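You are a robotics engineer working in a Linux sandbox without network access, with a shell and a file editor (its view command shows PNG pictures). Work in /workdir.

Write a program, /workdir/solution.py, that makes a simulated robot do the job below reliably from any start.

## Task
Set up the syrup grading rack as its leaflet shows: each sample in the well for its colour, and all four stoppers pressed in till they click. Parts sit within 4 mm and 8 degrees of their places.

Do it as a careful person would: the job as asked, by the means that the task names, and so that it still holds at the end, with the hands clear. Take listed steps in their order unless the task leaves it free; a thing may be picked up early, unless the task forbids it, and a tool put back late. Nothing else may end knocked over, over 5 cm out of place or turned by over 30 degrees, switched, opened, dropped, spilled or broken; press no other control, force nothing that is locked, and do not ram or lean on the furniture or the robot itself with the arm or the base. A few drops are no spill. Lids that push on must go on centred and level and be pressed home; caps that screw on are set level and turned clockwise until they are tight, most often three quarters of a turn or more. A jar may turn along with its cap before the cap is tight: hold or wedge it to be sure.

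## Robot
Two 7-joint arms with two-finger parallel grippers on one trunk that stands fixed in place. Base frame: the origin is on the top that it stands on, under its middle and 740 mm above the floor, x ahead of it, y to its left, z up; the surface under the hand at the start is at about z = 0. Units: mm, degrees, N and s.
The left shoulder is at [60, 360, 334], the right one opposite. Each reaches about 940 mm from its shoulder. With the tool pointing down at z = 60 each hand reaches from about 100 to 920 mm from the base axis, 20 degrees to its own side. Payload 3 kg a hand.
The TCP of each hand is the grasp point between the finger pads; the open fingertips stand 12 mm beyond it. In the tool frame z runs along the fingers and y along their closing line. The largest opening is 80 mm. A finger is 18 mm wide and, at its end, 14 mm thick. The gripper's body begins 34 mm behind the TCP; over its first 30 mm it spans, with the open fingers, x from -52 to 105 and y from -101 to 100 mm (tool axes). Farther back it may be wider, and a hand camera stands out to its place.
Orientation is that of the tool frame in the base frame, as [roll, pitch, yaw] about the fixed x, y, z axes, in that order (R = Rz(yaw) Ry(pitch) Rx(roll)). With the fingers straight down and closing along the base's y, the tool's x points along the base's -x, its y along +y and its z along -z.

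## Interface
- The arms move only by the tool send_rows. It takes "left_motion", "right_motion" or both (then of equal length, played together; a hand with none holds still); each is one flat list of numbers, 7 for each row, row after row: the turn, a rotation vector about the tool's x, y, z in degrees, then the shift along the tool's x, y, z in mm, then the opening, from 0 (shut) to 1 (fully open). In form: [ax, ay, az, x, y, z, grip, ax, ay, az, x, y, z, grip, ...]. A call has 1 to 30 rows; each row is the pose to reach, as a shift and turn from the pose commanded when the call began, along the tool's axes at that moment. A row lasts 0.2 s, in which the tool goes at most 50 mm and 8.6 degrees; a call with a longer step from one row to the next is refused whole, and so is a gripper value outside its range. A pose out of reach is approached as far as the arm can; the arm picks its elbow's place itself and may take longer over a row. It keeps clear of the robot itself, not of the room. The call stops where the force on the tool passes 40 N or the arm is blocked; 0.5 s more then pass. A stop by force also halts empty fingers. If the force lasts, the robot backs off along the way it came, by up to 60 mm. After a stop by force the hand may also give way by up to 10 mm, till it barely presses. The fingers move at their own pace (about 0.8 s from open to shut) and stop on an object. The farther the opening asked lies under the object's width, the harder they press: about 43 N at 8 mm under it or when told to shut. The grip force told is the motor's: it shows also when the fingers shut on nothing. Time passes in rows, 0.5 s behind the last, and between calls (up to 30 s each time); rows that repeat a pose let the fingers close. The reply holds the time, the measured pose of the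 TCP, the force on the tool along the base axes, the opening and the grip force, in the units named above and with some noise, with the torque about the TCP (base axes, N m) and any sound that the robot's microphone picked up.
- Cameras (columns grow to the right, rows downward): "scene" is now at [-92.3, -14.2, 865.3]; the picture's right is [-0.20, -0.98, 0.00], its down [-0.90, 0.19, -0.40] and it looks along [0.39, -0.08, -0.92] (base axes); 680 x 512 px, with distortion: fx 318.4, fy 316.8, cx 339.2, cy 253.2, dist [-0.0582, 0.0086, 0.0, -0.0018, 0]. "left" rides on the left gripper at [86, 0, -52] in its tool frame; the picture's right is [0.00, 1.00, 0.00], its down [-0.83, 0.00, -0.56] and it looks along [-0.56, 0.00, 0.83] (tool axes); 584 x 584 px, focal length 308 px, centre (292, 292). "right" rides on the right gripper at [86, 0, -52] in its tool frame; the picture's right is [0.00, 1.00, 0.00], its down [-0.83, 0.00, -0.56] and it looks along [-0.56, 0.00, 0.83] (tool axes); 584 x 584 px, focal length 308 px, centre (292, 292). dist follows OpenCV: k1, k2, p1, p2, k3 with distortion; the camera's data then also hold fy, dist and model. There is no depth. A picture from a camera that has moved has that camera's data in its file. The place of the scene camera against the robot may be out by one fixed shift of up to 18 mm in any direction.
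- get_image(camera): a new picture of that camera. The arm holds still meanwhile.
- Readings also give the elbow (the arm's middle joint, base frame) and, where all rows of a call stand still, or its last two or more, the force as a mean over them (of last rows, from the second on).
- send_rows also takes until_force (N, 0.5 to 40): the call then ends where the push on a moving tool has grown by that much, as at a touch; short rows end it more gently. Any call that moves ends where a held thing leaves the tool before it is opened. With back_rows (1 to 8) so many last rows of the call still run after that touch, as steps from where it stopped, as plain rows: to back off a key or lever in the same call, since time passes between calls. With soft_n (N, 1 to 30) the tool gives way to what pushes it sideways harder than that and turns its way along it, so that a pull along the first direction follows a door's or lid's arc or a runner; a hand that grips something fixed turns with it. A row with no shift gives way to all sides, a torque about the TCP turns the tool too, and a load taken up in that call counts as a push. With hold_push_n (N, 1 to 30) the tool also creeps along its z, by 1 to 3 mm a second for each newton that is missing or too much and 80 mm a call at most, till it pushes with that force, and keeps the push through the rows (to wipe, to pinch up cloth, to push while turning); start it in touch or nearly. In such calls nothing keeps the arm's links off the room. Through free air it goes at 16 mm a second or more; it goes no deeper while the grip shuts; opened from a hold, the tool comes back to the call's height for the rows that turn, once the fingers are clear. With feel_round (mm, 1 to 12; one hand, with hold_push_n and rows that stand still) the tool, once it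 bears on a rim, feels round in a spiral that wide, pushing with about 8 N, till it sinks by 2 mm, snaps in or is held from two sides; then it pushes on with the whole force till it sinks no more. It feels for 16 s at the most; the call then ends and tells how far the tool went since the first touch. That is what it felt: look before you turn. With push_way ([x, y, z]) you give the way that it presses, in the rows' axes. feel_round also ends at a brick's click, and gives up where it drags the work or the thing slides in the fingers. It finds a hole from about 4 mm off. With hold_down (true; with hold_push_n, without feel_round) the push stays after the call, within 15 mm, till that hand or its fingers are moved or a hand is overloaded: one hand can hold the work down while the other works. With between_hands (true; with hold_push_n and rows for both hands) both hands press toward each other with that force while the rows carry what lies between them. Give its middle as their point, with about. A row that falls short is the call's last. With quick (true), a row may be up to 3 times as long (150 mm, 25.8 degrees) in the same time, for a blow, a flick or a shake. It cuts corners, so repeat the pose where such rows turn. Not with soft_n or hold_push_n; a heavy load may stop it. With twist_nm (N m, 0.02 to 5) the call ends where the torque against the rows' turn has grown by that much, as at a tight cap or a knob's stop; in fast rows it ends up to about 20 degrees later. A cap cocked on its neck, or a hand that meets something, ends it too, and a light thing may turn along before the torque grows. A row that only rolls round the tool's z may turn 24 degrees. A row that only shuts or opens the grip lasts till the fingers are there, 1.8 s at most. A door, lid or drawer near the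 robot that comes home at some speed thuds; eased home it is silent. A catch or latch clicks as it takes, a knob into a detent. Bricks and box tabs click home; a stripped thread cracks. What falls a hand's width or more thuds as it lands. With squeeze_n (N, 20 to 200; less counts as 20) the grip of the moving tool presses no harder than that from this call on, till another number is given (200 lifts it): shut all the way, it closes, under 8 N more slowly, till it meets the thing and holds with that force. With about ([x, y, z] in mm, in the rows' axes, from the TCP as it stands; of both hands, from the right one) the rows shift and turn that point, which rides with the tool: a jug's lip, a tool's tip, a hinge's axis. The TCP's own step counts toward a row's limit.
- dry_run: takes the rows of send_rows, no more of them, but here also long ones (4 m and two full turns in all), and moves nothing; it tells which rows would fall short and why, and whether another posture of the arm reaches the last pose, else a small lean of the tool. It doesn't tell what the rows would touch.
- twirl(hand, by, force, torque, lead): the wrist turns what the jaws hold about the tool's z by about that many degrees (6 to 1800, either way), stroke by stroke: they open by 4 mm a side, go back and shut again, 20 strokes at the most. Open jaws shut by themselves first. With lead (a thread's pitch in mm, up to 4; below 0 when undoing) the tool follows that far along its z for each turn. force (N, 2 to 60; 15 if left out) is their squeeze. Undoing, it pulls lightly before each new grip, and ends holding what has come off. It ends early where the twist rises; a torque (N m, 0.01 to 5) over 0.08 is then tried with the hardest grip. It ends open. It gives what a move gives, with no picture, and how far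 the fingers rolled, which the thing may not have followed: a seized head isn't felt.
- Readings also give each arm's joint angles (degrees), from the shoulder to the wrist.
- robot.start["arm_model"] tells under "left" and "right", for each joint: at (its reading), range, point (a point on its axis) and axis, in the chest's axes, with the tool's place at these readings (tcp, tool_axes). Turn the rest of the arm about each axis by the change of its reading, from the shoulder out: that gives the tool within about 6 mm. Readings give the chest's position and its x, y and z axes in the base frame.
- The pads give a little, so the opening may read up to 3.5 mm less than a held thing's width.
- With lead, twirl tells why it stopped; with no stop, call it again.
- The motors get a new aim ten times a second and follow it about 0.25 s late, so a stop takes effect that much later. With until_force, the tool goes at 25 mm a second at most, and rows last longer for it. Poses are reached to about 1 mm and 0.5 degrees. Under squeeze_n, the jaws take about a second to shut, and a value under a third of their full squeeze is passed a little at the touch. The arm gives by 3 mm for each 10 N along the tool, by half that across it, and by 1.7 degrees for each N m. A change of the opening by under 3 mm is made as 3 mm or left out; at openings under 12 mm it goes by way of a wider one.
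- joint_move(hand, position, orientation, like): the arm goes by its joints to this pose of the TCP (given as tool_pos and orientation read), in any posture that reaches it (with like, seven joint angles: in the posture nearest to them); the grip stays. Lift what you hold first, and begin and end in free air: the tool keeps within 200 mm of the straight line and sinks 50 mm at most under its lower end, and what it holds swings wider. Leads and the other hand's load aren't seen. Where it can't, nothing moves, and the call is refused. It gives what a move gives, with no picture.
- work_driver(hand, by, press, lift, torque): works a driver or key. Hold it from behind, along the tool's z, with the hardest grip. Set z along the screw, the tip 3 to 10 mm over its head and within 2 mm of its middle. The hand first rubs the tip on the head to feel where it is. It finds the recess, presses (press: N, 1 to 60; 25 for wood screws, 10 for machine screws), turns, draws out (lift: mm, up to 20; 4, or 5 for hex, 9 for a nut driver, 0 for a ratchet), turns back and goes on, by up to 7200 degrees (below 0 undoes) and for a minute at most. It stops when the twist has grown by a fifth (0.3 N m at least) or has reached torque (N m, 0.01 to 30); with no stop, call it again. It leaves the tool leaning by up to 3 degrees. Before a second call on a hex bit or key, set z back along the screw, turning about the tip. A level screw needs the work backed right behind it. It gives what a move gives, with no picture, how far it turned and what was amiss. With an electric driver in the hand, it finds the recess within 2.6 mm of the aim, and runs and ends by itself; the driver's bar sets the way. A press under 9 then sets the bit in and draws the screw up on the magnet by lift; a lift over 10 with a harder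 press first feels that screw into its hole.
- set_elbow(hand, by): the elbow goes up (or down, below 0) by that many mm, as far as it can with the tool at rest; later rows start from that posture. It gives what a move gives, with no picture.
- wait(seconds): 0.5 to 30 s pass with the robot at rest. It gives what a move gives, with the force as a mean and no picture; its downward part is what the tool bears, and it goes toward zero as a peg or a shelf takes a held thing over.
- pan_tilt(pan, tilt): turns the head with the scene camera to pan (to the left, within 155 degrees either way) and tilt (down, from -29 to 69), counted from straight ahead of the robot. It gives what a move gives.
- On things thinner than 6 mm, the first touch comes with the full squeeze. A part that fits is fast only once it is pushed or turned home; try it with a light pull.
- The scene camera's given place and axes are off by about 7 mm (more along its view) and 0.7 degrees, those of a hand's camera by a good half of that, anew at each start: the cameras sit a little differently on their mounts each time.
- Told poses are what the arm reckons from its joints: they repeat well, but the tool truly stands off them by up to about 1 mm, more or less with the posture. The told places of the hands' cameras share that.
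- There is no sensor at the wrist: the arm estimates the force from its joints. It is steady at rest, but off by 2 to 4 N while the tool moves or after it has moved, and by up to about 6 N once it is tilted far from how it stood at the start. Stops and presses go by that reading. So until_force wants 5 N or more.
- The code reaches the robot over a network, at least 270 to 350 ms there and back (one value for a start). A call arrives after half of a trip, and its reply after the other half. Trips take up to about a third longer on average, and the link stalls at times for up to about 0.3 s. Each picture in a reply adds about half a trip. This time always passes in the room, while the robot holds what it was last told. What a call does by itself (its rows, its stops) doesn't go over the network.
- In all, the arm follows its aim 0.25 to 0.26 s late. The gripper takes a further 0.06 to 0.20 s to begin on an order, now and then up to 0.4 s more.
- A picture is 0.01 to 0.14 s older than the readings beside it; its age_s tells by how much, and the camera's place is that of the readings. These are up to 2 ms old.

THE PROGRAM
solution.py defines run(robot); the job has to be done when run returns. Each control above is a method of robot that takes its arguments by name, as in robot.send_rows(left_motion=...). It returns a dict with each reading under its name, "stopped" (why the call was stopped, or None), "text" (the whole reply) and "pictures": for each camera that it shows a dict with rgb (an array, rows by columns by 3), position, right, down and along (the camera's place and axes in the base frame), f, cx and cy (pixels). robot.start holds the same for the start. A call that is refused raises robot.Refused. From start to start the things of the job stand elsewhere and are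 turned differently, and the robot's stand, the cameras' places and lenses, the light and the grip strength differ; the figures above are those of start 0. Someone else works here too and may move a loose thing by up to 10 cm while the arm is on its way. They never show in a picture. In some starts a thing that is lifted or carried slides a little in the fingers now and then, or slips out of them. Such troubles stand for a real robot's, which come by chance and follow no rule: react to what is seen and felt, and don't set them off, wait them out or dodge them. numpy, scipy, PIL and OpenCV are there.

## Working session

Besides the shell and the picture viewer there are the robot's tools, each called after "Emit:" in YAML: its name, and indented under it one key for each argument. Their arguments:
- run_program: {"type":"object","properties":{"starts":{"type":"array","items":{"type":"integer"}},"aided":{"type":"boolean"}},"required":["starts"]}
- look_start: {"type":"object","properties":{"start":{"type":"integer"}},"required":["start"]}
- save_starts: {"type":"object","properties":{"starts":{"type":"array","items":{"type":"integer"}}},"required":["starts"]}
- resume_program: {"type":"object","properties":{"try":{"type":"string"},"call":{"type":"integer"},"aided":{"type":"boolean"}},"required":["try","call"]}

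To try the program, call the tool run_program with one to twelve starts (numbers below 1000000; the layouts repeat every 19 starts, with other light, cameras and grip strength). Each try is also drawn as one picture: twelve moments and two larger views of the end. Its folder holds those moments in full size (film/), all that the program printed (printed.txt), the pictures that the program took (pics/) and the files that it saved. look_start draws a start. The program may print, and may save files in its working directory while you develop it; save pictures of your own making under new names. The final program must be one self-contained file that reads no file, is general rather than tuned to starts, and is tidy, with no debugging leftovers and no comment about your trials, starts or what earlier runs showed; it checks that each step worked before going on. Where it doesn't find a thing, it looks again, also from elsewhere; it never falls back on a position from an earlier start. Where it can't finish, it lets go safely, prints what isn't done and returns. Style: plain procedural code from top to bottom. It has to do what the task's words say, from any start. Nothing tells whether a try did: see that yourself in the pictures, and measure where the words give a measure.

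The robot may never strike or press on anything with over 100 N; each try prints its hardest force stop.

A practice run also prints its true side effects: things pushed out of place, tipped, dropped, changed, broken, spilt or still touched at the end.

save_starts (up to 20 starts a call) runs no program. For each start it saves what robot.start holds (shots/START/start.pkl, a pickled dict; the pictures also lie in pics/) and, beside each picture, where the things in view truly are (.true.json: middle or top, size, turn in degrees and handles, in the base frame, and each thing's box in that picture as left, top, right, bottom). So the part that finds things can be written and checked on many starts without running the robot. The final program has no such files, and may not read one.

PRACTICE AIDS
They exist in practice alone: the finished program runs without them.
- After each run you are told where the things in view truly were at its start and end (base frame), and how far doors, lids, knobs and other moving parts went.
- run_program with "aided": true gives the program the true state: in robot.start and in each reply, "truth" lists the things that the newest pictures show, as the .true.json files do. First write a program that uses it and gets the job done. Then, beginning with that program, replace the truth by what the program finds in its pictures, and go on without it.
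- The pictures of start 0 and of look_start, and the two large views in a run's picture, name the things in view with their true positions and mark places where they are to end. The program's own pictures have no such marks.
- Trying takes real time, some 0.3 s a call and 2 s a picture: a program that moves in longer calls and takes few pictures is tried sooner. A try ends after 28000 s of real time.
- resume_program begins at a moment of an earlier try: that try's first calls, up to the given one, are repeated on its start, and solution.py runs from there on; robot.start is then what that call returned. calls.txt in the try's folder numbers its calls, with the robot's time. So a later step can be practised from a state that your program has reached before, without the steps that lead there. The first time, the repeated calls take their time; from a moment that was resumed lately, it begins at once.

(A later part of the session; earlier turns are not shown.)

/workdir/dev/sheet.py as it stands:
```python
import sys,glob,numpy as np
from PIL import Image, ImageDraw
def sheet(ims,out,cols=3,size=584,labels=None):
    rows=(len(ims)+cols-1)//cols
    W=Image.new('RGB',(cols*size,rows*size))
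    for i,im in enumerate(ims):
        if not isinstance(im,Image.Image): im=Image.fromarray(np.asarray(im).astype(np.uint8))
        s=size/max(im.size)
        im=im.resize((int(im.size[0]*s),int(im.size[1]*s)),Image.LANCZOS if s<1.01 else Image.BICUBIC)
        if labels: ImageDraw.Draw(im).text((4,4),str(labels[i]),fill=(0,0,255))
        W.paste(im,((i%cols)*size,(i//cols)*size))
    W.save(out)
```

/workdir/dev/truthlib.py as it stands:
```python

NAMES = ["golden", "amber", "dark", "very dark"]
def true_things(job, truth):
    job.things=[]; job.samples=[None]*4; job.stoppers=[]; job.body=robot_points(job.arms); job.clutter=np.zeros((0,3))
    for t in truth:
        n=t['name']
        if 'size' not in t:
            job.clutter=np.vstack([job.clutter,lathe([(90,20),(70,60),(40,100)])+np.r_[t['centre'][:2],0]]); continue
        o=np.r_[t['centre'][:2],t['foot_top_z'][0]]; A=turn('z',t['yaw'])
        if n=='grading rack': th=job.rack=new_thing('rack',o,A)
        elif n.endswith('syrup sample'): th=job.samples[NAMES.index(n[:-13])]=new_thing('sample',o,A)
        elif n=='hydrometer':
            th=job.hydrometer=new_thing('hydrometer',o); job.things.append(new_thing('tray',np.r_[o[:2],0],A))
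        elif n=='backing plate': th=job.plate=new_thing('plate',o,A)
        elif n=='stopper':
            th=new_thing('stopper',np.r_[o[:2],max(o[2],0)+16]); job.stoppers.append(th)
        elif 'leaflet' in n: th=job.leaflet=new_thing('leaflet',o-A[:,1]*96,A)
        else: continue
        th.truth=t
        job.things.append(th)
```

```bash
cd /workdir && cat src/40_views.py src/45_fit.py src/50_rack.py
```

```text
# ---------------------------------------------------------------- pictures

def view_of(picture, arm, place, axes, opening):
    """A hand camera's picture, with the tool's pose when it was taken."""
    eye, camera = camera_of(picture)
    rgb = cv2.GaussianBlur(np.asarray(picture["rgb"], np.float32), (0, 0), 0.7)
    view = Record(arm=arm, told=(eye, camera), focal=float(picture["f"]), rgb=rgb, place=place, tool=axes,
                  opening=opening, centre=np.array([picture["cx"], picture["cy"]]) - 0.5)
    aim(view, arm.mount)
    return view


def aim(view, mount):
    """Sets the camera's true place and axes from the error of its mount."""
    eye, camera = view.told
    view.eye, view.axes, view.free = eye + camera @ mount[:3], camera @ spin(mount[3:]), None


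def look(job, arm):
    picture = job.robot.get_image(camera=arm.hand)["pictures"][arm.hand]
    return view_of(picture, arm, *tool_now(job, arm), width_now(job, arm))


def project(view, points):
    local = (points - view.eye) @ view.axes
    return view.focal * local[..., :2] / np.maximum(local[..., 2:], 3.0) + view.centre


def sample(image, pixels):
    """Values of an image at pixels in an array of any shape; 0 outside it."""
    flat = pixels.reshape(-1, 2).astype(np.float32)
    padded = np.vstack([flat, np.zeros((-len(flat) % 1024, 2), np.float32)]).reshape(-1, 1024, 2)
    values = cv2.remap(image, padded, None, cv2.INTER_LINEAR)
    return values.reshape((-1,) + image.shape[2:])[:len(flat)].reshape(pixels.shape[:-1] + image.shape[2:])


def blot(mask, view, vertices, margin):
    """Clears the pixels of a mask that a convex body covers."""
    hull = cv2.convexHull(np.clip(project(view, vertices), -4000, 4000).round().astype(np.int32))
    cv2.fillConvexPoly(mask, hull, 0)
    cv2.polylines(mask, [hull], True, 0, 2 * margin + 1)


def free_pixels(view):
    """1 where the hand doesn't hide the room."""
    if view.free is None:
        view.free = np.pad(np.ones(np.subtract(view.rgb.shape[:2], 4), np.uint8), 2)
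        for box in hand_boxes(view.opening)[:7]:
            blot(view.free, view, corners(*box) @ view.tool.T + view.place, 3 if view.arm.mount.any() else 16)
    return view.free


def plan_grid(low, high, pitch):
    """Points of a level grid, x along the columns."""
    xs, ys = (np.arange(a, b + 0.01, pitch) for a, b in zip(low, high))
    return np.stack([*np.meshgrid(xs, ys), np.zeros((len(ys), len(xs)))], -1)


def from_above(view, image, points):
    """An image laid out on a grid of points, and where it is valid."""
    pixels = project(view, points)
    return sample(image, pixels), sample(free_pixels(view), pixels) > 0


def find_edges(view, marks, reach, free):
    """The strongest edge within reach pixels across each mark: its pixel, the normal, and its contrast (0 if none)."""
    pixels = project(view, marks[:, :3])
    along = unit(project(view, marks[:, :3] + 0.5 * marks[:, 3:6]) - pixels)
    normals, steps = along[:, ::-1] * [1, -1], np.arange(-reach - 1, reach + 1.1, 0.5)
    line = pixels[:, None] + normals[:, None] * steps[:, None]
    colours = sum(sample(view.rgb, line + shift * along[:, None]) for shift in (-1, 0, 1)) / 3
    slope = length(colours[:, 2:] - colours[:, :-2]) / np.sqrt(colours[:, 1:-1].mean(-1) + 30)
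    before, here, after = slope[:, :-2], slope[:, 1:-1], slope[:, 2:]
    peaks = here * (here >= before) * (here > after) / (1 + (steps[2:-2] / reach) ** 2)
    index, best = np.arange(len(marks)), peaks.argmax(1)
    before, here, after = before[index, best], here[index, best], after[index, best]
    offsets = steps[2:-2][best] + 0.25 * np.clip((before - after) / np.minimum(before - 2 * here + after, -1e-6), -1, 1)
    visible = (sample(free, pixels) > 0) & ((marks[:, :3] - view.eye) @ view.axes[:, 2] > 20)
    return pixels + normals * offsets[:, None], normals, here * (peaks[index, best] > 0), visible


def solve(misfit, state, start, spread, scale, rounds=3):
    """Lessens errors in pixels, heeding those over the scale less, with a state that is expected near its start."""
    for _ in range(rounds):
        errors = misfit(state)
        slopes = np.array([misfit(state + step) - errors for step in 0.01 * np.eye(len(state))]) / 0.01
        weighted = slopes / (1 + (errors / scale) ** 2)
        state = state - np.linalg.solve(weighted @ slopes.T + np.diag(spread ** -2.0),
                                        weighted @ errors + (state - start) / spread ** 2)
    return state

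# ---------------------------------------------------------------- fitting shapes to pictures

def facing(marks, normal):
    return np.hstack([marks, np.tile(normal, (len(marks), 1))])


def sample_shape():
    square = np.vstack([9.95 * 2 ** 0.5 * way(45.0 + angle) + 5 * way(angle + np.linspace(0, 90, 5))
                        for angle in (0, 90, 180, 270)])
    body = np.vstack([square + 2.5 * UP, square + 50.4 * UP, lathe([(9.6, 61)])])
    shoulder = [facing(line_marks(15.1 * way(angle) - 10 * way(angle + 90) + 50.4 * UP,
                                  15.1 * way(angle) + 10 * way(angle + 90) + 50.4 * UP, 10), way(angle) + 0.1 * UP)
                for angle in (0.0, 90.0, 180.0, 270.0)]
    rings = [facing(ring_marks(0, 0, SAMPLE_TOP, radius, 24), UP) for radius in (9.6, 7.1)]
    return Record(parts=[body, lathe([(9.6, 61), (9.6, SAMPLE_TOP)])], creases=np.vstack(shoulder + rings))


def stopper_shape():
    rings = [facing(ring_marks(0, 0, z, radius, count), np.sign(z) * UP)
             for radius, z, count in ((10.05, CAP_HALF, 20), (5.0, -STOPPER_FOOT, 10))]
    return Record(parts=[lathe([(10.55, -7), (11.6, 0), (11.35, 3.6), (10.05, CAP_HALF)]),
                         lathe([(6, -CAP_HALF), (5, -STOPPER_FOOT)], 16)], creases=np.vstack(rings))


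def rack_marks():
    wells = [frame_marks(x, y, RACK_TOP, WELL_HALF, WELL_HALF, 4, 2.5) for x, y in WELLS]
    return np.vstack(wells + [ring_marks(*HOLE, RACK_TOP, HOLE_RADIUS, 20), frame_marks(*SLOT, RACK_TOP, *SLOT_HALF, 6),
                              frame_marks(0, 0, RACK_TOP, *RACK_HALF, 7, 4)])


SHAPES = {
    "sample": sample_shape(),
    "stopper": stopper_shape(),
    "hydrometer": Record(parts=[lathe([(6.5, 0), (8, 10), (8, 59), (3.7, 68)], 16),
                                lathe([(3.7, 68), (3.7, 129), (2, 131)], 16)], creases=np.zeros((0, 9))),
    "plate": Record(parts=[corners((-100, -2, 0), (100, 2, 90))], creases=np.zeros((0, 9))),
    "rack": Record(parts=[corners((-135, -40, 0), (135, 40, RACK_TOP))], creases=facing(rack_marks(), UP)),
    "leaflet": Record(parts=[np.array([[x, y, z] for x in (-210, 210) for y, z in ((0, 0), (123, 265))], float)],
                      creases=np.zeros((0, 9))),
}


def parts_of(thing):
    return [part @ thing.axes.T + thing.origin for part in SHAPES[thing.kind].parts]


def marks_of(view, thing):
    """The outlines and creases that a thing shows to a camera, in the thing's own frame."""
    shape, eye = SHAPES[thing.kind], (view.eye - thing.origin) @ thing.axes
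    marks = [shape.creases[((eye - shape.creases[:, :3]) * shape.creases[:, 6:]).sum(1) > 0, :6]]
    nearer = []
    for part in sorted(shape.parts * (thing.kind != "rack"), key=lambda part: length(part.mean(0) - eye)):
        pixels = project(view, part @ thing.axes.T + thing.origin)
        order = cv2.convexHull(pixels.astype(np.float32), returnPoints=False).ravel()
        sides, run = np.roll(part[order], -1, 0) - part[order], length(np.roll(pixels[order], -1, 0) - pixels[order])
        ends = np.cumsum(np.minimum(run, 800) + 1e-6)
        stops = np.linspace(0, ends[-1], int(np.clip(ends[-1] / 3, 16, 40 + ends[-1] / 10)), endpoint=False) + 1e-7
        index = np.searchsorted(ends, stops)
        share = 1 - (ends[index] - stops) / (np.minimum(run, 800) + 1e-6)[index]
        outline = np.hstack([part[order][index] + share[:, None] * sides[index], unit(sides[index])])
        for hull in nearer:
            shown = project(view, outline[:, :3] @ thing.axes.T + thing.origin)
            outline = outline[[cv2.pointPolygonTest(hull, tuple(pixel), True) < -1 for pixel in shown.tolist()]]
        marks.append(outline)
        nearer.append(pixels[order].astype(np.float32))
    return np.vstack(marks)


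def middle_of(thing):
    points = np.vstack(parts_of(thing))
    return (points.min(0) + points.max(0)) / 2


def blot_thing(mask, view, thing, above=0.0):
    """Clears the pixels of a mask that a thing covers with what it has above a height."""
    for part in parts_of(thing) if thing.kind in SHAPES else []:
        if part[:, 2].max() > above and ((part - view.eye) @ view.axes[:, 2]).min() > 5:
            blot(mask, view, np.maximum(part, [-np.inf, -np.inf, above]), 2)


def sights_of(thing, views, others):
    """The pictures that show a thing, each with a mask that is 1 where neither the hand nor other things hide it."""
    middle, sights = middle_of(thing), []
    clouds = [(other, cloud_of(other)) for other in others if other is not thing]
    nearest = [(other, cloud[length(cloud - middle).argmin()]) for other, cloud in clouds]
    for view in views:
        if (middle - view.eye) @ view.axes[:, 2] > 30 and sample(free_pixels(view), project(view, cloud_of(thing))).any():
            free = free_pixels(view).copy()
            for other, point in nearest:
                if thing.kind == "rack" or (view.eye - point) @ (point - middle) > 0:
                    blot_thing(free, view, other, RACK_TOP * (thing.kind == "rack"))
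            sights.append((view, free))
    return sights


def fit(thing, sights, spread, reaches, frame=None, floor=-np.inf):
    """A copy of a thing, moved so that its edges over a floor meet those in the pictures.

    The spread tells how far it may be off: shifts and turns along its own axes or a frame's. The reaches are in mm.
    The copy's support is the share of its edges that each picture confirms, its score that of all together.
    """
    found, state, spread = Record(**vars(thing)), np.zeros(6), np.array(spread, float)
    frame = thing.axes if frame is None else frame

    def pose(state):
        return spin(frame @ state[3:]) @ thing.axes, thing.origin + frame @ state[:3]

    def errors_in(edge, axes, origin):
        return ((project(edge.view, edge.points @ axes.T + origin) - edge.pixels) * edge.normals).sum(1)

    def misfit(state):
        axes, origin = pose(state)
        return np.concatenate([errors_in(edge, axes, origin) * edge.weights for edge in edges] + [[]])

    for reach in (*reaches, 0.0):
        edges = []
        for view, free in sights:
            marks = marks_of(view, found)
            in_room, pixels_per_mm = moved_marks(marks, found.axes, found.origin), view.focal / length(found.origin - view.eye)
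            pixels, normals, contrast, visible = find_edges(view, in_room, max(2.0, round(reach * pixels_per_mm)), free)
            visible &= in_room[:, 2] > floor
            edges.append(Record(view=view, points=marks[visible, :3], pixels=pixels[visible], normals=normals[visible],
                                weights=np.clip(contrast[visible] - 0.25, 0, 1), slack=0.8 + 0.25 * pixels_per_mm))
        if reach:
            state = solve(misfit, state, np.zeros(6), spread, 0.5 + reach * 0.4, 2)
            found.axes, found.origin = pose(state)
    confirmed = [edge.weights * np.exp(-(errors_in(edge, *pose(state)) / edge.slack) ** 2) for edge in edges]
    found.support = np.array([values.sum() / (len(values) + 5) for values in confirmed])
    found.score = sum(map(np.sum, confirmed)) / (sum(map(len, confirmed)) + 10)
    return found

# ---------------------------------------------------------------- finding the rack, and the cameras' mounts

def rack_pattern(yaw, pitch):
    """The rack's top as a pattern: 1 in its openings, below 0 on the wood between them."""
    x, y, _ = np.moveaxis(plan_grid((-144, -144), (144, 144), pitch) @ turn("z", yaw), -1, 0)
    dark = (abs(x - SLOT[0]) < SLOT_HALF[0]) & (abs(y - SLOT[1]) < SLOT_HALF[1])
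    dark |= np.hypot(x - HOLE[0], y - HOLE[1]) < HOLE_RADIUS
    for well in WELLS:
        dark |= np.maximum(abs(x - well[0]), abs(y - well[1])) < WELL_HALF
    wood = (abs(x) < RACK_HALF[0] - 2) & (abs(y) < RACK_HALF[1] - 2) & ~dark
    return (dark / dark.sum() - wood / wood.sum()).astype(np.float32)


def spot_rack(view, middle, span, yaws):
    """The best match of the rack's pattern within a span round a place: (score, pose)."""
    pitch = 2.0
    grid = plan_grid(middle[:2] - span - 144, middle[:2] + span + 144, pitch)
    red, valid = from_above(view, np.log(view.rgb[..., 0] + 10), grid + RACK_TOP * UP)
    around = cv2.morphologyEx(np.where(valid, red, 0), cv2.MORPH_CLOSE, np.ones((25, 25), np.uint8))
    dark = (np.clip((around - red - 0.15) / 0.3, 0, 1) * valid).astype(np.float32)
    best = (-1.0, None)
    for yaw in yaws:
        _, score, _, (column, row) = cv2.minMaxLoc(cv2.matchTemplate(dark, rack_pattern(yaw, pitch), cv2.TM_CCORR))
        best = max(best, (score, np.r_[grid[row + 72, column + 72], yaw]), key=lambda entry: entry[0])
    return best


def finger_marks(opening):
    """Edges of the black pads, in the tool's frame."""
    edges = [((8.8, 9.4, -3.5), (8.8, 9.4, 7.5)), ((-7, 8.6, -5.5), (7, 8.6, -5.5)),
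             ((8.8, 3, 9.55), (8.8, 12, 9.55)), ((-8.8, 1.5, -5.55), (-8.8, 6.5, -5.55))]
    marks = np.vstack([line_marks(start, end, 6) for start, end in edges]) + [0, opening / 2, 0, 0, 0, 0]
    return np.vstack([marks, marks * [1, -1, 1, 1, -1, 1]])


def calibrate(arm, views, guess):
    """Fits the error of a hand camera's mount to its pictures of the rack and the fingers. Returns the rack's pose."""
    spotted = [(view, *spot_rack(view, guess, 24, guess[3] + np.arange(-4, 4.1, 1.0))) for view in views]
    outline = corners((-135, -40, RACK_TOP), (135, 40, RACK_TOP))[::2]
    seen = [(view, project(view, placed(pose, outline))) for view, score, pose in spotted if score > 0.45]
    if len(seen) < 3:
        raise Setback(f"the {arm.hand} camera didn't see the rack often enough")
    # The state: the rack's pose, the mount's error, and the arm's own small error in each picture.
    start = np.r_[guess, np.zeros(6 + 6 * len(seen))]
    spread = np.r_[30, 30, 0.01, 10, 5, 5, 5, 0.4, 0.4, 0.4, np.tile([0.5, 0.5, 0.5, 0.08, 0.08, 0.08], len(seen))]

    def shown(state, index, marks, on_rack):
        view = seen[index][0]
        aim(view, state[4:10] + on_rack * state[10:].reshape(-1, 6)[index])
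        return moved_marks(marks, *((turn("z", state[3]), state[:3]) if on_rack else (view.tool, view.place)))

    def corner_errors(state):
        marks = np.hstack([outline, outline])
        return np.concatenate([(project(view, shown(state, index, marks, True)[:, :3]) - pixels).ravel() / 3
                               for index, (view, pixels) in enumerate(seen)])

    def edge_errors(state):
        return np.concatenate([((project(seen[index][0], shown(state, index, marks, on_rack)[:, :3]) - pixels)
                                * normals).sum(1) for index, marks, on_rack, pixels, normals in edges])

    state = solve(corner_errors, start, start, spread, 3.0, 5)
    for reach in (5.0, 3.0, 3.0, 2.0, 1.5):
        arm.mount, edges = state[4:10], []
        for (index, (view, _)), on_rack in product(enumerate(seen), (True, False) if reach < 5 else (True,)):
            marks = rack_marks() if on_rack else finger_marks(view.opening)
            in_room = shown(state, index, marks, on_rack)
            pixels, normals, contrast, visible = find_edges(view, in_room, reach * (1 if on_rack else 2), free_pixels(view))
            good = (visible | (not on_rack)) & (contrast > 0.5)
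            edges.append((index, marks[good], on_rack, pixels[good], normals[good]))
        state = solve(edge_errors, state, start, spread, reach / 3)
    errors = np.abs(edge_errors(state))
    if np.median(errors) > 0.7 or len(errors) < 400:
        raise Setback(f"the {arm.hand} camera's pictures of the rack don't agree")
    arm.mount = state[4:10]
    for view in views:
        aim(view, arm.mount)
    return state[:4]
```

```bash
cd /workdir && cat src/55_find.py src/60_plan.py; cat dev/x_log.py dev/lib.py
```

```text
# ---------------------------------------------------------------- finding the loose things

AREA = np.array([(30.0, -640.0), (560.0, 640.0)])


def paleness(view):
    """0 on wood, up to 1 on what is white or grey."""
    blue = np.log((view.rgb[..., 2] + 8) / (view.rgb[..., 0] + 8))
    return np.clip((blue - np.percentile(blue[::8, ::8], 25) - 0.15) / 0.5, 0, 1).astype(np.float32)


def darkness(view):
    """0 on wood and its shadows, up to 1 on what is dark brown or black."""
    red = np.log(view.rgb[..., 0] + 10)
    return np.clip((cv2.morphologyEx(red, cv2.MORPH_CLOSE, np.ones((61, 61), np.uint8)) - red - 0.15) / 0.4, 0, 1)


def greenness(view):
    return (view.rgb[..., 1] > 1.05 * np.maximum(view.rgb[..., 0], view.rgb[..., 2])).astype(np.float32)


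def laid_out(view, image, things, grid, above=0.0):
    """An image laid out on a grid of points; NaN where it shows the hand, or one of the things above a height."""
    free, pixels = free_pixels(view).copy(), project(view, grid)
    for thing in things:
        blot_thing(free, view, thing, above)
    values = sample(image, pixels)
    values[sample(free, pixels) == 0] = np.nan
    return values


def agreed(values):
    """The mean over the pictures (the first axis) that show a place, held down where they are few."""
    return np.nansum(values, 0) / (np.isfinite(values).sum(0) + 1.0)


def mean_over(image, pattern):
    """The mean of an image under a pattern round each place; NaN where much of that is hidden."""
    pattern = (pattern / np.abs(pattern).sum()).astype(np.float32)
    share = cv2.filter2D(np.isfinite(image).astype(np.float32), -1, np.abs(pattern), borderType=cv2.BORDER_CONSTANT)
    total = cv2.filter2D(np.nan_to_num(image), -1, pattern, borderType=cv2.BORDER_CONSTANT)
    return np.where(share > 0.6, total / np.maximum(share, 0.6), np.nan)


def roundness(colours, ring, offsets):
    """How well the edges round each place follow a ring."""
    down, across = np.gradient(np.sqrt(colours + 30), axis=(0, 1))
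    strength = (across ** 2 + down ** 2).sum(-1) + 0.15 ** 2
    angle = 2 * np.radians(bearing(offsets))
    return (mean_over((across ** 2 - down ** 2).sum(-1) / strength, ring * np.cos(angle))
            + mean_over(2 * (across * down).sum(-1) / strength, ring * np.sin(angle))) * 2 / np.pi


def peaks_of(scores, grid, count, apart):
    """The places of the highest scores, some mm apart: (score, place)."""
    scores, peaks = np.nan_to_num(scores, nan=-1.0), []
    for _ in range(count):
        index = np.unravel_index(scores.argmax(), scores.shape)
        peaks.append((scores[index], grid[index]))
        scores[length(grid - grid[index]) < apart] = -np.inf
    return peaks


def round_spots(views, things, area, cue, heights, radius, count):
    """Places at one of these heights with a ring of edges of this radius and much of a cue just inside it."""
    pitch = 1.5
    grid, offsets = plan_grid(*area, pitch), plan_grid((-18, -18), (18, 18), pitch)
    ring, band = abs(length(offsets) - radius) < 2, abs(length(offsets) - radius + 2) < 1.5
    rings, cues = [], []
    for view in views:
        image = np.dstack([view.rgb, cue(view)])
        flats = [laid_out(view, image, things, grid + height * UP, height * (cue is darkness)) for height in heights]
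        rings.append([roundness(flat[..., :3], ring, offsets) for flat in flats])
        cues.append([mean_over(flat[..., 3], band) for flat in flats])
    scores = agreed(np.array(rings)) * (agreed(np.array(cues)) + 0.1)
    grid[..., 2] = np.array(heights)[scores.argmax(0)]
    return peaks_of(scores.max(0), grid, count, 19)


def pale_planes(views, things, grid, heights):
    """How pale the pictures agree each place is, at each of these heights."""
    cues = [(view, paleness(view), things) for view in views]
    return [agreed(np.array([laid_out(*cue, grid + height * UP) for cue in cues])).astype(np.float32) for height in heights]


def strip_spots(views, things, area, height, yaws, half, near, far, beside):
    """Poses of a long pale strip at a height, from near to far in its own y, with wood at its ends and beside it."""
    grid = plan_grid(*area, 2.0)
    plane, scores = pale_planes(views, things, grid, [height])[0], []
    for yaw in yaws:
        x, y, _ = np.moveaxis(plan_grid((-half - 30,) * 2, (half + 30,) * 2, 2.0) @ turn("z", yaw), -1, 0)
        inside, ends = [(abs(x) > a) & (abs(x) < b) & (y >= near) & (y <= far) for a, b in ((-1, half), (half + 4, half + 24))]
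        sides = (abs(x) < half) & (np.abs(y[..., None] - beside).min(-1) < 4)
        pattern = inside / inside.sum() - 0.3 * ends / ends.sum() - 0.7 * sides / sides.sum()
        scores.append(cv2.filter2D(plane, -1, pattern.astype(np.float32), borderType=cv2.BORDER_CONSTANT))
    grid[..., 2] = np.array(yaws)[np.argmax(scores, 0)]
    return [(spot * [1, 1, 0], turn("z", spot[2])) for _, spot in peaks_of(np.max(scores, 0), grid, 4, 12)]


def rod_spots(views, things, area):
    """Places with a thin pale upright rod."""
    grid, radius = plan_grid(*area, 2.0), length(plan_grid((-14, -14), (14, 14), 2.0))
    plane = np.mean(pale_planes(views, things, grid, np.arange(45.0, 130.0, 20.0)), 0)
    return [spot for _, spot in peaks_of(mean_over(plane, radius < 3.5) - mean_over(plane, abs(radius - 12) < 2), grid, 4, 15)]


def guesses(kind, views, things, area):
    """Poses that things of a kind may have in an area."""
    if kind == "leaflet":
        return [new_thing(kind, *pose) for pose in strip_spots(views, things, area, 0.0, np.arange(-120.0, -59.0, 2.0), 210, 2, 16, [-9])]
    if kind == "plate":
        return [new_thing(kind, spot + 3 * UP, axes)
                for spot, axes in strip_spots(views, things, area, 92.0, np.arange(0.0, 180.0, 3.0), 100, -2.5, 2.5, [-12, 12])]
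    if kind == "hydrometer":
        return [new_thing(kind, spot + 3 * UP) for spot in rod_spots(views, things, area)]
    if kind == "sample":
        spots = round_spots(views, things, area, paleness, [SAMPLE_TOP, SAMPLE_TOP + TRAY_FLOOR], 9.0, 8)
        return [new_thing(kind, spot - SAMPLE_TOP * UP, turn("z", yaw)) for _, spot in spots for yaw in (0, 30, 60)]
    return [new_thing(kind, spot) for _, spot in round_spots(views, things, area, darkness, [15.0, 22.0], 12.0, 8)]


# How far a thing may be off a guess: shifts and turns along its own axes.
SPREADS = {"leaflet": [15, 15, 0.01, 0.01, 0.01, 3], "plate": [6, 6, 4, 3, 0.01, 4], "hydrometer": [5, 5, 4, 2, 2, 0.01],
           "sample": [3, 3, 3, 0.01, 0.01, 20], "stopper": [3, 3, 4, 0.01, 0.01, 0.01]}


def cap_match(stopper, view, free):
    """How well the dark pixels round a stopper match its cap, from -1 to 1; NaN where much of the cap is hidden."""
    zoom = 2 * length(stopper.origin - view.eye) / view.focal
    middle, ticks = project(view, stopper.origin), (np.arange(81) - 40) / zoom
    pixels = middle + np.stack(np.meshgrid(ticks, ticks), -1)
    shown = sample(free, pixels) > 0
    cap, plug = (cv2.convexHull(((project(view, part) - middle) * zoom + 40).round().astype(np.int32))
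                 for part in parts_of(stopper))
    expected = cv2.fillConvexPoly(np.zeros((81, 81), np.uint8), cap, 1)
    if (view.eye - stopper.origin) @ stopper.axes[:, 2] < -CAP_HALF:
        cv2.fillConvexPoly(expected, plug, 0)
    if (shown * expected).sum() <= 0.6 * expected.sum():
        return np.nan
    red = np.log(sample(view.rgb, pixels)[..., 0][shown] + 10)
    red = np.clip(red, *np.percentile(red, (18, 60)))
    return -np.mean((red - red.mean()) * expected[shown]) / (red.std() * expected[shown].std() + 1e-6)


def resting(kind, middle, tilt, toward):
    """A thing tipped toward a bearing that rests on the table or a tray with its middle over a place."""
    thing = new_thing(kind, np.zeros(3), turn("z", toward) @ turn("y", tilt))
    thing.origin = (middle - middle_of(thing)) * [1, 1, 0] + (TRAY_FLOOR / 2 - np.vstack(parts_of(thing))[:, 2].min()) * UP
    return thing


def fit_stopper(near, sights):
    """A stopper near a place, upright or lying in whichever way suits the pictures best."""
    tried = []
    for tilt, toward in [(0, 0), (180, 0), *product((60, 95, 140), range(0, 360, 40))]:
        guess, turns = resting("stopper", near, tilt, toward), 12 if tilt % 180 else 0.01
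        guess.origin[:2] = near[:2]
        found = fit(guess, sights, [4, 4, 4, turns, turns, 0.01], (3, 2, 1.2))
        matches = np.array([cap_match(found, *sight) for sight in sights])
        found.score = (found.score + np.nansum(matches) / (np.isfinite(matches).sum() + 0.3)) / 2
        tried.append((found.score - 0.03 * (turns > 1), found))
    return max(tried, key=lambda entry: entry[0])[1]


def find(kind, views, things, area=AREA):
    """Things of a kind that the pictures show apart from the known ones, the surest first."""
    fits, found = [], []
    for guess in guesses(kind, views, things, area):
        sights = sights_of(guess, views, things)
        fits.append(fit_stopper(guess.origin, sights) if kind == "stopper" else
                    fit(guess, sights, SPREADS[kind], (4, 2.5, 1.5) if kind in ("sample", "hydrometer") else (10, 5, 3)))
    for thing in sorted(fits, key=lambda thing: -thing.score):
        if all(length(thing.origin - other.origin) > 19 for other in found):
            found.append(thing)
    return found


def hue_of(bottle, sights):
    """The hue of a sample's shoulder as logarithms of red over green and green over blue, without glints."""
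    normals = way(np.arange(0.0, 360.0, 10.0)) @ bottle.axes.T
    points, hues = bottle.origin + 13 * normals + 53 * bottle.axes[:, 2], [np.zeros((0, 2))]
    for view, free in sights:
        pixels = project(view, points)
        shown = (sample(free, pixels) > 0) & (normals @ unit(view.eye - points.mean(0)) > -0.15)
        colours = sample(view.rgb, pixels)[shown]
        hues.append(-np.diff(np.log(colours[colours.min(1) < 190] + 10), axis=1))
    return np.median(np.vstack(hues), 0)

# ---------------------------------------------------------------- planning a transfer

LEANS = (0.0, 12.0, -12.0, 22.0, -20.0, 33.0, -28.0, 44.0)


def tips_below(lean):
    """How far the fingers' lowest corners are under the TCP."""
    return 12 * np.cos(np.radians(lean)) + 9.5 * abs(np.sin(np.radians(lean)))


def tilt_of(thing):
    return np.degrees(np.arccos(np.clip(thing.axes[2, 2], -1, 1)))


def grasps_for(thing, search):
    """Ways to take a thing: (tool pose, width between the fingers, how far they sweep it sideways, cost).

    The search is "coarse", "fine" for tight corners, or "sweep" for a thing that the hand can't centre on.
    """
    up, yaw = thing.axes[:, 2], bearing(thing.axes[:, 0])
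    any_way = np.arange(0.0, 360.0, {"coarse": 15.0, "fine": 5.0, "sweep": 7.5}[search])
    if 15 < tilt_of(thing) < 168 and search != "sweep":
        any_way = bearing(up) + np.array([0.0, 180.0])
    # Each hold: headings, the height of the fingertips over the thing's origin, width and cost.
    holds = {"sample": [(yaw + np.arange(4) * 90.0, 35.0, 30.0, 0.0), (yaw + np.arange(4) * 90.0, 43.0, 30.0, 6.0),
                        (any_way, 62.0, 19.2, 22.0)],
             "stopper": [(any_way, -5.5, 23.0, 0.0), (any_way, -2.5, 23.0, 6.0)][:1 if search == "sweep" else 2],
             "hydrometer": [(any_way, 98.0, 7.4, 0.0)],
             "plate": [(yaw + np.arange(2) * 180.0, 64.0, 4.0, 0.0), (yaw + np.arange(2) * 180.0, 76.0, 4.0, 8.0)]}
    leans = {"coarse": LEANS, "fine": np.arange(-36.0, 60.0, 3.0), "sweep": np.arange(-30.0, 55.0, 5.0)}[search]
    grasps = []
    for headings, tips, width, cost in holds[thing.kind]:
        height = max(3.0, thing.origin[2] + tips - 3 * (1 - up[2] ** 2))
        for heading, lean, aside in product(headings, leans, (-23, -12, 0, 12, 23) if search == "sweep" else (0,)):
            spot = thing.origin + (7 if search == "coarse" else 9) * np.sin(np.radians(lean)) * way(heading)
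            spot = spot + aside * way(heading + 90)
            grasps.append((np.r_[spot[:2], height + tips_below(lean), heading, lean], width, abs(aside), cost + abs(aside)))
    return grasps


def hold_of(thing, pose):
    """Where a thing lies in the tool's frame when it is taken at a pose."""
    axes = tool_axes(pose[3], pose[4])
    return Record(thing=thing, origin=axes.T @ (thing.origin - pose[:3]) * [1, 0, 1], axes=axes.T @ thing.axes)


def upright_lean(hold):
    return np.degrees(np.arctan2(hold.axes[0, 2], -hold.axes[2, 2]))


def pose_to_set(hold, origin, heading, lean):
    """The tool pose that puts the origin of what is held at a place."""
    return np.r_[origin - tool_axes(heading, lean) @ hold.origin, heading, lean]


def at_home(job, kind, well):
    return next((thing for thing in job.things if thing.home and (thing.kind, thing.well) == (kind, well)), None)


def seat_of(job, kind, well):
    """Where a thing's origin is once it sits in the rack."""
    bottle = at_home(job, "sample", well)
    if kind == "stopper" and bottle:
        return bottle.origin + (SAMPLE_TOP + CAP_HALF) * bottle.axes[:, 2]
    spot = {"hydrometer": HOLE, "plate": SLOT}.get(kind) or WELLS[well]
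    return job.rack.axes @ np.r_[spot, RACK_FLOOR] + job.rack.origin


def settings_in_rack(job, hold):
    """Tool poses that set what is held into its seat, each with a cost."""
    thing, lean = hold.thing, upright_lean(hold)
    if abs(lean) > 60:
        return []
    step = {"sample": 90, "plate": 180}.get(thing.kind, 30)
    yaw = bearing(job.rack.axes[:, 0]) - (bearing(tool_axes(0, lean) @ hold.axes[:, 0]) if step > 30 else 0)
    return [(pose_to_set(hold, seat_of(job, thing.kind, thing.well), yaw + angle, lean), 0.0) for angle in range(0, 360, step)]


def settings_on_table(job, hold):
    """Tool poses that lay what is held on a bare place, as nearly upright as the hand allows, each with a cost."""
    upright, settings = upright_lean(hold), []
    lean = np.clip(upright, -24.0, 50.0)
    lowest = ((CLOUDS[hold.thing.kind] @ hold.axes.T) @ tool_axes(0, lean)[2]).min()
    for spot, heading in product(job.bare, range(0, 360, 60)):
        pose = pose_to_set(hold, spot + (TRAY_FLOOR + 1 - lowest) * UP, heading, lean)
        settings.append((pose, 0.4 * max(60.0, abs(upright - lean))))
    return settings


def pose_cost(pose, opening, points):
    """What speaks against a pose at a thing: little room round the hand, and lean."""
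    gap = gap_at(hand_boxes(opening), pose, points)
    return np.inf if gap < 1.5 else 60 / gap + 0.2 * abs(pose[4]) + 0.004 * pose[4] ** 2


def posture_cost(arm, joints):
    return np.inf if joints is None else 40 / spare_range(arm, joints) + max(0.0, 75 - joints[3]) * 0.2


def near_points(points, place, radius=260.0):
    return points[length(points[:, :2] - place[:2]) < radius]


def failure_cost(job, arm, pose):
    """Grasps like ones that didn't work come last."""
    cost = 0.0
    for other_arm, other in job.failures:
        if other_arm is arm:
            apart = length(np.r_[(other[:3] - pose[:3]) / 14, wrap(other[3] - pose[3]) / 20, (other[4] - pose[4]) / 8])
            cost += 100 / (1 + 6 * apart ** 2)
    return cost


def picks_for(job, arm, thing, grasps):
    """The best ways for an arm to take a thing, in order."""
    points, rough, picks = near_points(obstacles(job, arm, thing), thing.origin), [], []
    for pose, width, aside, extra in grasps:
        axes = tool_axes(*pose[3:])
        if box_gap(GUARD, pose[:3], axes, job.body, -np.inf) > 1 and box_gap(hand_boxes(0)[6:], pose[:3], axes, cloud_of(thing)) > 3:
            openings = [(min(80.0, width + 2 * aside + play), 60 / play) for play in (18.0, 9.0)]
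            cost, opening = min((pose_cost(pose, opening, points) + cramped, opening) for opening, cramped in openings)
            rough.append(Record(arm=arm, grasp=headings_for(arm, pose), width=width, opening=opening, aside=aside,
                                hold=hold_of(thing, pose), cost=cost + extra + failure_cost(job, arm, pose)))
    for pick in sorted(rough, key=lambda pick: pick.cost):
        if np.isfinite(pick.cost) and len(picks) < 60:
            pick.joints = natural_joints(arm, pick.grasp)
            pick.cost += posture_cost(arm, pick.joints)
            picks += [pick] * (pick.joints is not None)
    return sorted(picks, key=lambda pick: pick.cost)


def ranked_settings(arm, pick, settings, points, known):
    """The poses to set a thing down that have room and lie in reach, with their costs, the best first."""
    ranked = []
    for pose, extra in settings:
        key = (arm.hand, pick.width, *pose.round())
        if key not in known:
            known[key] = pose_cost(pose, pick.width + 9, near_points(points, pose))
            if np.isfinite(known[key]):
                known[key] += posture_cost(arm, natural_joints(arm, pose))
        pose = headings_for(arm, pose)
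        ranked.append((extra + known[key] + 0.02 * abs(pose[3] - pick.grasp[3]), pose))
    return sorted((entry for entry in ranked if np.isfinite(entry[0])), key=lambda entry: entry[0])


def best_transfer(job, thing, settings_for, search, like=None):
    """The best plan for taking a thing and setting it down that the arm's model can follow, or None.

    Like an earlier plan, it keeps to that one's arm and about to its grasp.
    """
    plans, known, points = [], {}, {arm.hand: obstacles(job, arm, thing) for arm in job.arms}
    grasps = [grasp for grasp in grasps_for(thing, search) if like is None
              or abs(wrap(grasp[0][3] - like.grasp[3])) < 16 and abs(grasp[0][4] - like.grasp[4]) < 7]
    for arm in job.arms if like is None else [like.arm]:
        picks = picks_for(job, arm, thing, [grasp for grasp in grasps if settings_for(job, hold_of(thing, grasp[0]))])
        for pick in picks[:40]:
            for cost, pose in ranked_settings(arm, pick, settings_for(job, pick.hold), points[arm.hand], known)[:3]:
                plans.append(Record(**{**vars(pick), "cost": pick.cost + cost}, setting=pose, settings_for=settings_for,
                                    search=search))
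    for plan in sorted(plans, key=lambda plan: plan.cost):
        plan.above = posture_above(job, plan.arm, plan.grasp, plan.joints)
        if plan.above is not None:
            boxes = np.concatenate([hand_boxes(30.0), load_box(plan.hold)])
            plan.carry, _ = find_route(plan.arm, plan.joints, plan.grasp, plan.setting, points[plan.arm.hand], boxes)
            if plan.carry is not None:
                return plan
    return None


def plan_for(job, thing):
    """A plan straight into the rack if there is a good one, else one that lays a stopper where it is easier to take."""
    options = [(settings_in_rack, "coarse", 0.0), (settings_in_rack, "fine", 0.0)]
    if thing.kind == "stopper":
        options += [(settings_on_table, "coarse", 40.0), (settings_on_table, "sweep", 50.0)]
    best, least = None, np.inf
    for settings_for, search, extra in options:
        plan = best_transfer(job, thing, settings_for, search) if least > 70 + extra else None
        if plan is not None and plan.cost + extra < least:
            best, least = plan, plan.cost + extra
    if best is None:
        raise Setback(f"neither hand gets at the {thing.kind} at {thing.origin.round()}")
    return best


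import pickle, time, traceback
np.set_printoptions(precision=1, suppress=True, linewidth=170)
LOG=[]; OUT=[]; STACK=[]; JOB=[]; TRUTH=[]
_print=print
def out(*a): OUT.append(f"{JOB[0].now['time'] if JOB else 0:6.1f} "+'  '*len(STACK)+' '.join(str(x) for x in a))
def print(*a): _print(*a); out('PRINT',*a)
def remember(tr):
    for t in tr:
        for k in [k for k,o in enumerate(TRUTH) if o['name']==t['name'] and (t['name']!='stopper' or length(np.subtract(o['centre'],t['centre']))<10)][::-1]: TRUTH.pop(k)
        TRUTH.append(t)
def vs(th):
    c=[t for t in TRUTH if {'sample':'syrup sample','tray':'stopper tray'}.get(th.kind,th.kind) in t['name'] and ('tray' in t['name'])==(th.kind=='tray')]
    m=th.origin+th.axes@{'sample':[0,0,36.5],'stopper':[0,0,-5],'hydrometer':[0,0,65.5],'plate':[0,0,45],'rack':[0,0,20],'leaflet':[0,96,133],'tray':[0,-3,15]}[th.kind]
    s=f"{th.kind[:4]}{th.well} {th.origin} t{tilt_of(th):.0f} s{getattr(th,'score',0):.2f}{' H' if th.home else ' R' if th.in_rack else ''}"
    if not c: return s
    t=min(c,key=lambda t:length(t['centre']-m))
    return s+f" err{m-t['centre']} t{t['tilt']} {t['name'][:6]}"
def look(job,arm):
    r=job.robot.get_image(camera=arm.hand); tr=r.get('truth',[]); remember(tr)
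    LOG.append(dict(tag='survey' if 'survey' in STACK else 'calib' if 'get_bearings' in STACK else (STACK[-1],),cam=arm.hand,pic=r['pictures'][arm.hand],truth=tr,now={k:v for k,v in job.now.items() if k not in('pictures','truth','text')}))
    out('look',len(LOG)-1)
    return view_of(r['pictures'][arm.hand], arm, *tool_now(job, arm), width_now(job, arm))
def state(job,arm):
    n=job.now; extra=[l for l in n['text'].split('\n') if not l.startswith(('left_','right_','time','chest','head')) and 'allow a turn' not in l]
    return f"{pose_now(job,arm)} F{n[arm.hand+'_ft_force']} w{n[arm.hand+'_grip_width']} "+' '.join(extra).replace('the force on the tool changed by as much as was asked; the commanded pose now lies on the row\'s line, as far along as the tool got','F')[:220]
def show_plan(p): return None if p is None else f"{p.arm.hand} {p.search} {p.settings_for.__name__[9:]} c{p.cost:.0f} g{p.grasp} o{p.opening} a{p.aside} s{p.setting}"
def traced(name,after=None):
    f=globals()[name]
    def g(*a,**k):
        if a and hasattr(a[0],'robot') and not JOB: JOB.append(a[0])
        STACK.append(name)
        try: r=f(*a,**k)
        except Setback as e:
            if not hasattr(e,'told'): e.told=1; out('SETBACK in',name,e)
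            raise
        finally: STACK.pop()
        if after: out(name,after(r,*a))
        return r
    globals()[name]=g
for n in ('survey','get_bearings','close_looks','put_in_rack','put_down','press_stopper','let_go','check_neighbours'): traced(n)
traced('take_stock',lambda r,job,v:str(r)+''.join('\n          '+vs(t) for t in job.things if not t.home)+f'\n          bare {job.bare} clutter {len(job.clutter)}')
traced('plan_for',lambda r,job,t:vs(t)+' '+show_plan(r))
traced('prepare',lambda r,*a:show_plan(r))
traced('relocate',lambda r,job,t,v:vs(t))
traced('take',lambda r,job,p:state(job,p.arm))
traced('look_at_load',lambda r,job,arm:vs(arm.load.thing))
traced('fit_rack',lambda r,*a:vs(r))
traced('setting_near',lambda r,*a:r)
traced('lower',lambda r,job,arm,*a:state(job,arm))
traced('push_down',lambda r,job,arm,*a:state(job,arm))
traced('check_seat',lambda r,job,t,v:f'{r} '+vs(t))
traced('calibrate',lambda r,arm,*a:f'{r} {arm.mount}')
def reachable(job, arm, poses):
    keep = np.unique(np.linspace(0, len(poses) - 1, min(len(poses), 30)).round().astype(int))
    try: t=job.robot.dry_run(**rows_for(job, arm, [poses[i] for i in keep]))["text"]
    except job.robot.Refused as e: out('dry refused',e); return False
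    if 'fall short' in t: out('DRY',len(keep),t[:420].replace('\n',' '))
    return 'fall short' not in t
_run=run
def run(robot):
    remember(robot.start.get('truth',[]))
    try: _run(robot)
    except Exception: print(traceback.format_exc()[-700:])
    finally:
        pickle.dump((robot.start,LOG),open('log.pkl','wb')); pickle.dump([a.mount for a in JOB[0].arms],open('mounts.pkl','wb')); open('out.txt','w').write('\n'.join(OUT)+'\n')
import sys,glob,pickle,json,time,os
sys.path.insert(0,'/workdir/dev')
from sheet import *
for f in sorted(glob.glob('/workdir/src/*.py'))+['/workdir/dev/truthlib.py']: exec(compile(open(f).read(),f,'exec'))
np.set_printoptions(precision=1,suppress=True,linewidth=170)
def start_truth(s):
    d={}
    for c in ['scene','left','right']:
        for t in json.load(open(f'/workdir/shots/{s}/pics/000_{c}.true.json'))['things']: d[(t['name'],tuple(t['centre']))]=t
    return list(d.values())
def offline_job(s):
    st=pickle.load(open(f'/workdir/shots/{s}/start.pkl','rb'))
    job=Record(now=st,arms=[new_arm(st,h) for h in HANDS],failures=[])
    true_things(job,start_truth(s)); return job
LOGS={0:'011_start0',1:'010_start1',7:'010_start7',19:'014_start19',31:'014_start31',35:'014_start35',20:'014_start20',26:'014_start26',24:'014_start24',5:'007_start5',13:'007_start13',16:'007_start16'}
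for d in sorted(glob.glob('/workdir/runs/*/log.pkl')):
    n=d.split('/')[-2]
    if int(n[:3])>14: LOGS[int(n.split('start')[1])]=n
def load(s):
    st,L=pickle.load(open(f'/workdir/runs/{LOGS[s]}/log.pkl','rb'))
    job=Record(now=st,arms=[new_arm(st,h) for h in HANDS],failures=[],things=[])
    f=f'/workdir/dev/mounts/{s}.npy'
    if os.path.exists(f):
        m=np.load(f)
        for a,x in zip(job.arms,m): a.mount=x[4:]; a.rack=x[:4]
    for e in L:
        if e['cam']!='scene':
            a=job.arms[HANDS.index(e['cam'])]; n=e['now']
            e['view']=view_of(e['pic'],a,np.array(n[a.hand+'_tool_pos']),turn('xyz',n[a.hand+'_orientation']),n[a.hand+'_grip_width'])
    T=[]
    for e in L:
        if e['tag'] in('scene','survey','calib'):
            for t in e['truth']:
                if not any(o['name']==t['name'] and (t['name']!='stopper' or length(np.subtract(o['centre'],t['centre']))<10) for o in T): T.append(t)
    return job,L,T
def named(T,n): return [t for t in T if n in t['name']]
def crop(e,centre,half_mm,size=600,pts=(),cols=((255,0,0),(0,255,0),(0,0,255),(255,0,255))):
    v=e['view']; c=project(v,np.array(centre,float)); h=half_mm*v.focal/((np.array(centre)-v.eye)@v.axes[:,2]); k=size/(2*h)
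    M=np.array([[k,0,-k*(c[0]-h)],[0,k,-k*(c[1]-h)]]); z=cv2.warpAffine(np.asarray(e['pic']['rgb']),M,(size,size),flags=cv2.INTER_CUBIC)
    for P,col in zip(pts,cols):
        q=(P if P.shape[1]==2 else project(v,P[:,:3]))
        for p in q@M[:,:2].T+M[:,2]:
            if np.abs(p).max()<5000: cv2.circle(z,(int(round(p[0])),int(round(p[1]))),1+(size>400),col,-1)
    return z
def tags(L,*k): return [e for e in L if tuple(e['tag'][:len(k)])==k]
def thing_of(t):
    n=t['name']; o=np.r_[t['centre'][:2],t['foot_top_z'][0]]
    k='sample' if 'syrup sample' in n else {'stopper':'stopper','hydrometer':'hydrometer','backing plate':'plate','grading rack':'rack'}[n]
    return new_thing(k,o+16.5*UP*(k=='stopper'),turn('z',t['yaw']))
def overlay(e,th,half,size=380):
    v=e['view']; m=moved_marks(marks_of(v,th),th.axes,th.origin)
    return crop(e,np.vstack(parts_of(th)).mean(0),half,size,[m],[(0,255,0)])
```

Emit:
run_program:
  starts: [21,22]
  aided: true

```text
start 21: the program ran to its end; ended at 744 s after 384 calls; force stops 0; side effects: none; picture: runs/016_start21/film.png
truly, at the start (base frame, mm): grading rack middle [325.0, 144.0, 20.0], turned -133.0 degrees; golden syrup sample middle [400.0, 342.0, 43.0], turned 147.0 degrees; amber syrup sample middle [283.0, 415.0, 43.0], turned -179.0 degrees; dark syrup sample middle [402.0, 407.0, 43.0], turned -53.0 degrees; very dark syrup sample middle [333.0, 338.0, 43.0], turned 11.0 degrees; hydrometer middle [333.0, -150.0, 72.0], turned -90.0 degrees; backing plate middle [398.0, -150.0, 51.0], turned -90.0 degrees; stopper middle [301.0, -18.0, 12.0], turned -132.0 degrees; stopper middle [267.0, -204.0, 18.0], turned -33.0 degrees; stopper middle [128.0, -221.0, 12.0], turned -77.0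 degrees; stopper middle [167.0, -114.0, 12.0], turned 9.0 degrees; syrup grading leaflet middle [581.0, 125.0, 133.0], turned -93.0 degrees; sample tray middle [330.0, 395.0, 6.0], turned -90.0 degrees; green t-shirt middle [410.0, 612.0, 32.0], its own corners (two of the hem, then the upper outer ends) [[405.0, 691.0, 1.0], [413.0, 619.0, 1.0], [311.0, 563.0, 1.0], [486.0, 666.0, 1.0]], the middle of its top edge [387.0, 528.0, 5.0], 21% lying open; stopper tray middle [330.0, -150.0, 15.0], turned -90.0 degrees
truly, at the end (base frame, mm): grading rack middle [325.0, 144.0, 20.0], turned -133.0 degrees; golden syrup sample middle [389.0, 229.0, 53.0], turned 136.0 degrees; amber syrup sample middle [350.0, 188.0, 53.0], turned 137.0 degrees; dark syrup sample middle [313.0, 148.0, 53.0], turned -133.0 degrees; very dark syrup sample middle [274.0, 108.0, 53.0], turned -44.0 degrees; hydrometer middle [240.0, 70.0, 82.0], turned -88.0 degrees; backing plate middle [360.0, 142.0, 61.0], turned -133.0 degrees; stopper middle [389.0, 229.0, 91.0], turned -143.0 degrees; stopper middle [350.0, 188.0, 91.0], turned -91.0 degrees; stopper middle [274.0, 108.0, 91.0], turned -133.0 degrees; stopper middle [313.0, 148.0, 91.0], turned 11.0 degrees; syrup grading leaflet middle [581.0, 125.0, 133.0], turned -93.0 degrees; stopper tray middle [330.0, -150.0, 15.0], turned -90.0 degrees; sample tray middle [330.0, 395.0, 6.0], turned -90.0 degrees
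the hydrometer: the hydrometer isn't home
the backing plate: the plate isn't home
the backing plate: the plate slipped out of the fingers
the rack is set up

start 22: the program ran to its end; ended at 995 s after 558 calls; force stops 0; side effects: none; picture: runs/016_start22/film.png
truly, at the start (base frame, mm): grading rack middle [327.0, 74.0, 20.0], turned -125.0 degrees; golden syrup sample middle [412.0, 266.0, 43.0], turned 57.0 degrees; amber syrup sample middle [285.0, 410.0, 43.0], turned 80.0 degrees; dark syrup sample middle [337.0, 359.0, 43.0], turned -89.0 degrees; very dark syrup sample middle [344.0, 418.0, 43.0], turned 112.0 degrees; hydrometer middle [345.0, -215.0, 72.0], turned -89.0 degrees; backing plate middle [408.0, -214.0, 51.0], turned -89.0 degrees; stopper middle [321.0, -129.0, 18.0], turned -167.0 degrees; stopper middle [209.0, -247.0, 12.0], turned 84.0 degrees; stopper middle [257.0, -225.0, 18.0], turned -106.0 degrees; stopper middle [197.0, -187.0, 12.0], turned -96.0 degrees; syrup grading leaflet middle [589.0, 96.0, 133.0], turned -92.0 degrees; stopper tray middle [342.0, -215.0, 15.0], turned -89.0 degrees; sample tray middle [348.0, 345.0, 6.0], turned -94.0 degrees
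truly, at the end (base frame, mm): grading rack middle [327.0, 74.0, 20.0], turned -125.0 degrees; golden syrup sample middle [377.0, 167.0, 53.0], turned 55.0 degrees; amber syrup sample middle [346.0, 120.0, 53.0], turned 55.0 degrees; dark syrup sample middle [314.0, 76.0, 53.0], turned -125.0 degrees; very dark syrup sample middle [284.0, 32.0, 53.0], turned 55.0 degrees; hydrometer middle [253.0, -10.0, 82.0], turned -91.0 degrees; backing plate middle [354.0, 66.0, 74.0], turned -125.0 degrees; stopper middle [377.0, 167.0, 91.0], turned -166.0 degrees; stopper middle [284.0, 32.0, 91.0], turned 79.0 degrees; stopper middle [346.0, 120.0, 91.0], turned -116.0 degrees; stopper middle [314.0, 76.0, 91.0], turned -101.0 degrees; stopper tray middle [342.0, -215.0, 15.0], turned -89.0 degrees; syrup grading leaflet middle [589.0, 96.0, 133.0], turned -92.0 degrees
the backing plate: the rack isn't where it was
the backing plate: the fingers didn't get hold of the plate
the backing plate: the plate isn't home
the backing plate: the right arm didn't get to [361.  78. 153. 235.   0.] (stopped in row 2 (right hand): the held thing left the tool; the commanded pose is now the measured one)
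the backing plate: the plate isn't home
the backing plate: the plate isn't home
not done: the backing plate
```

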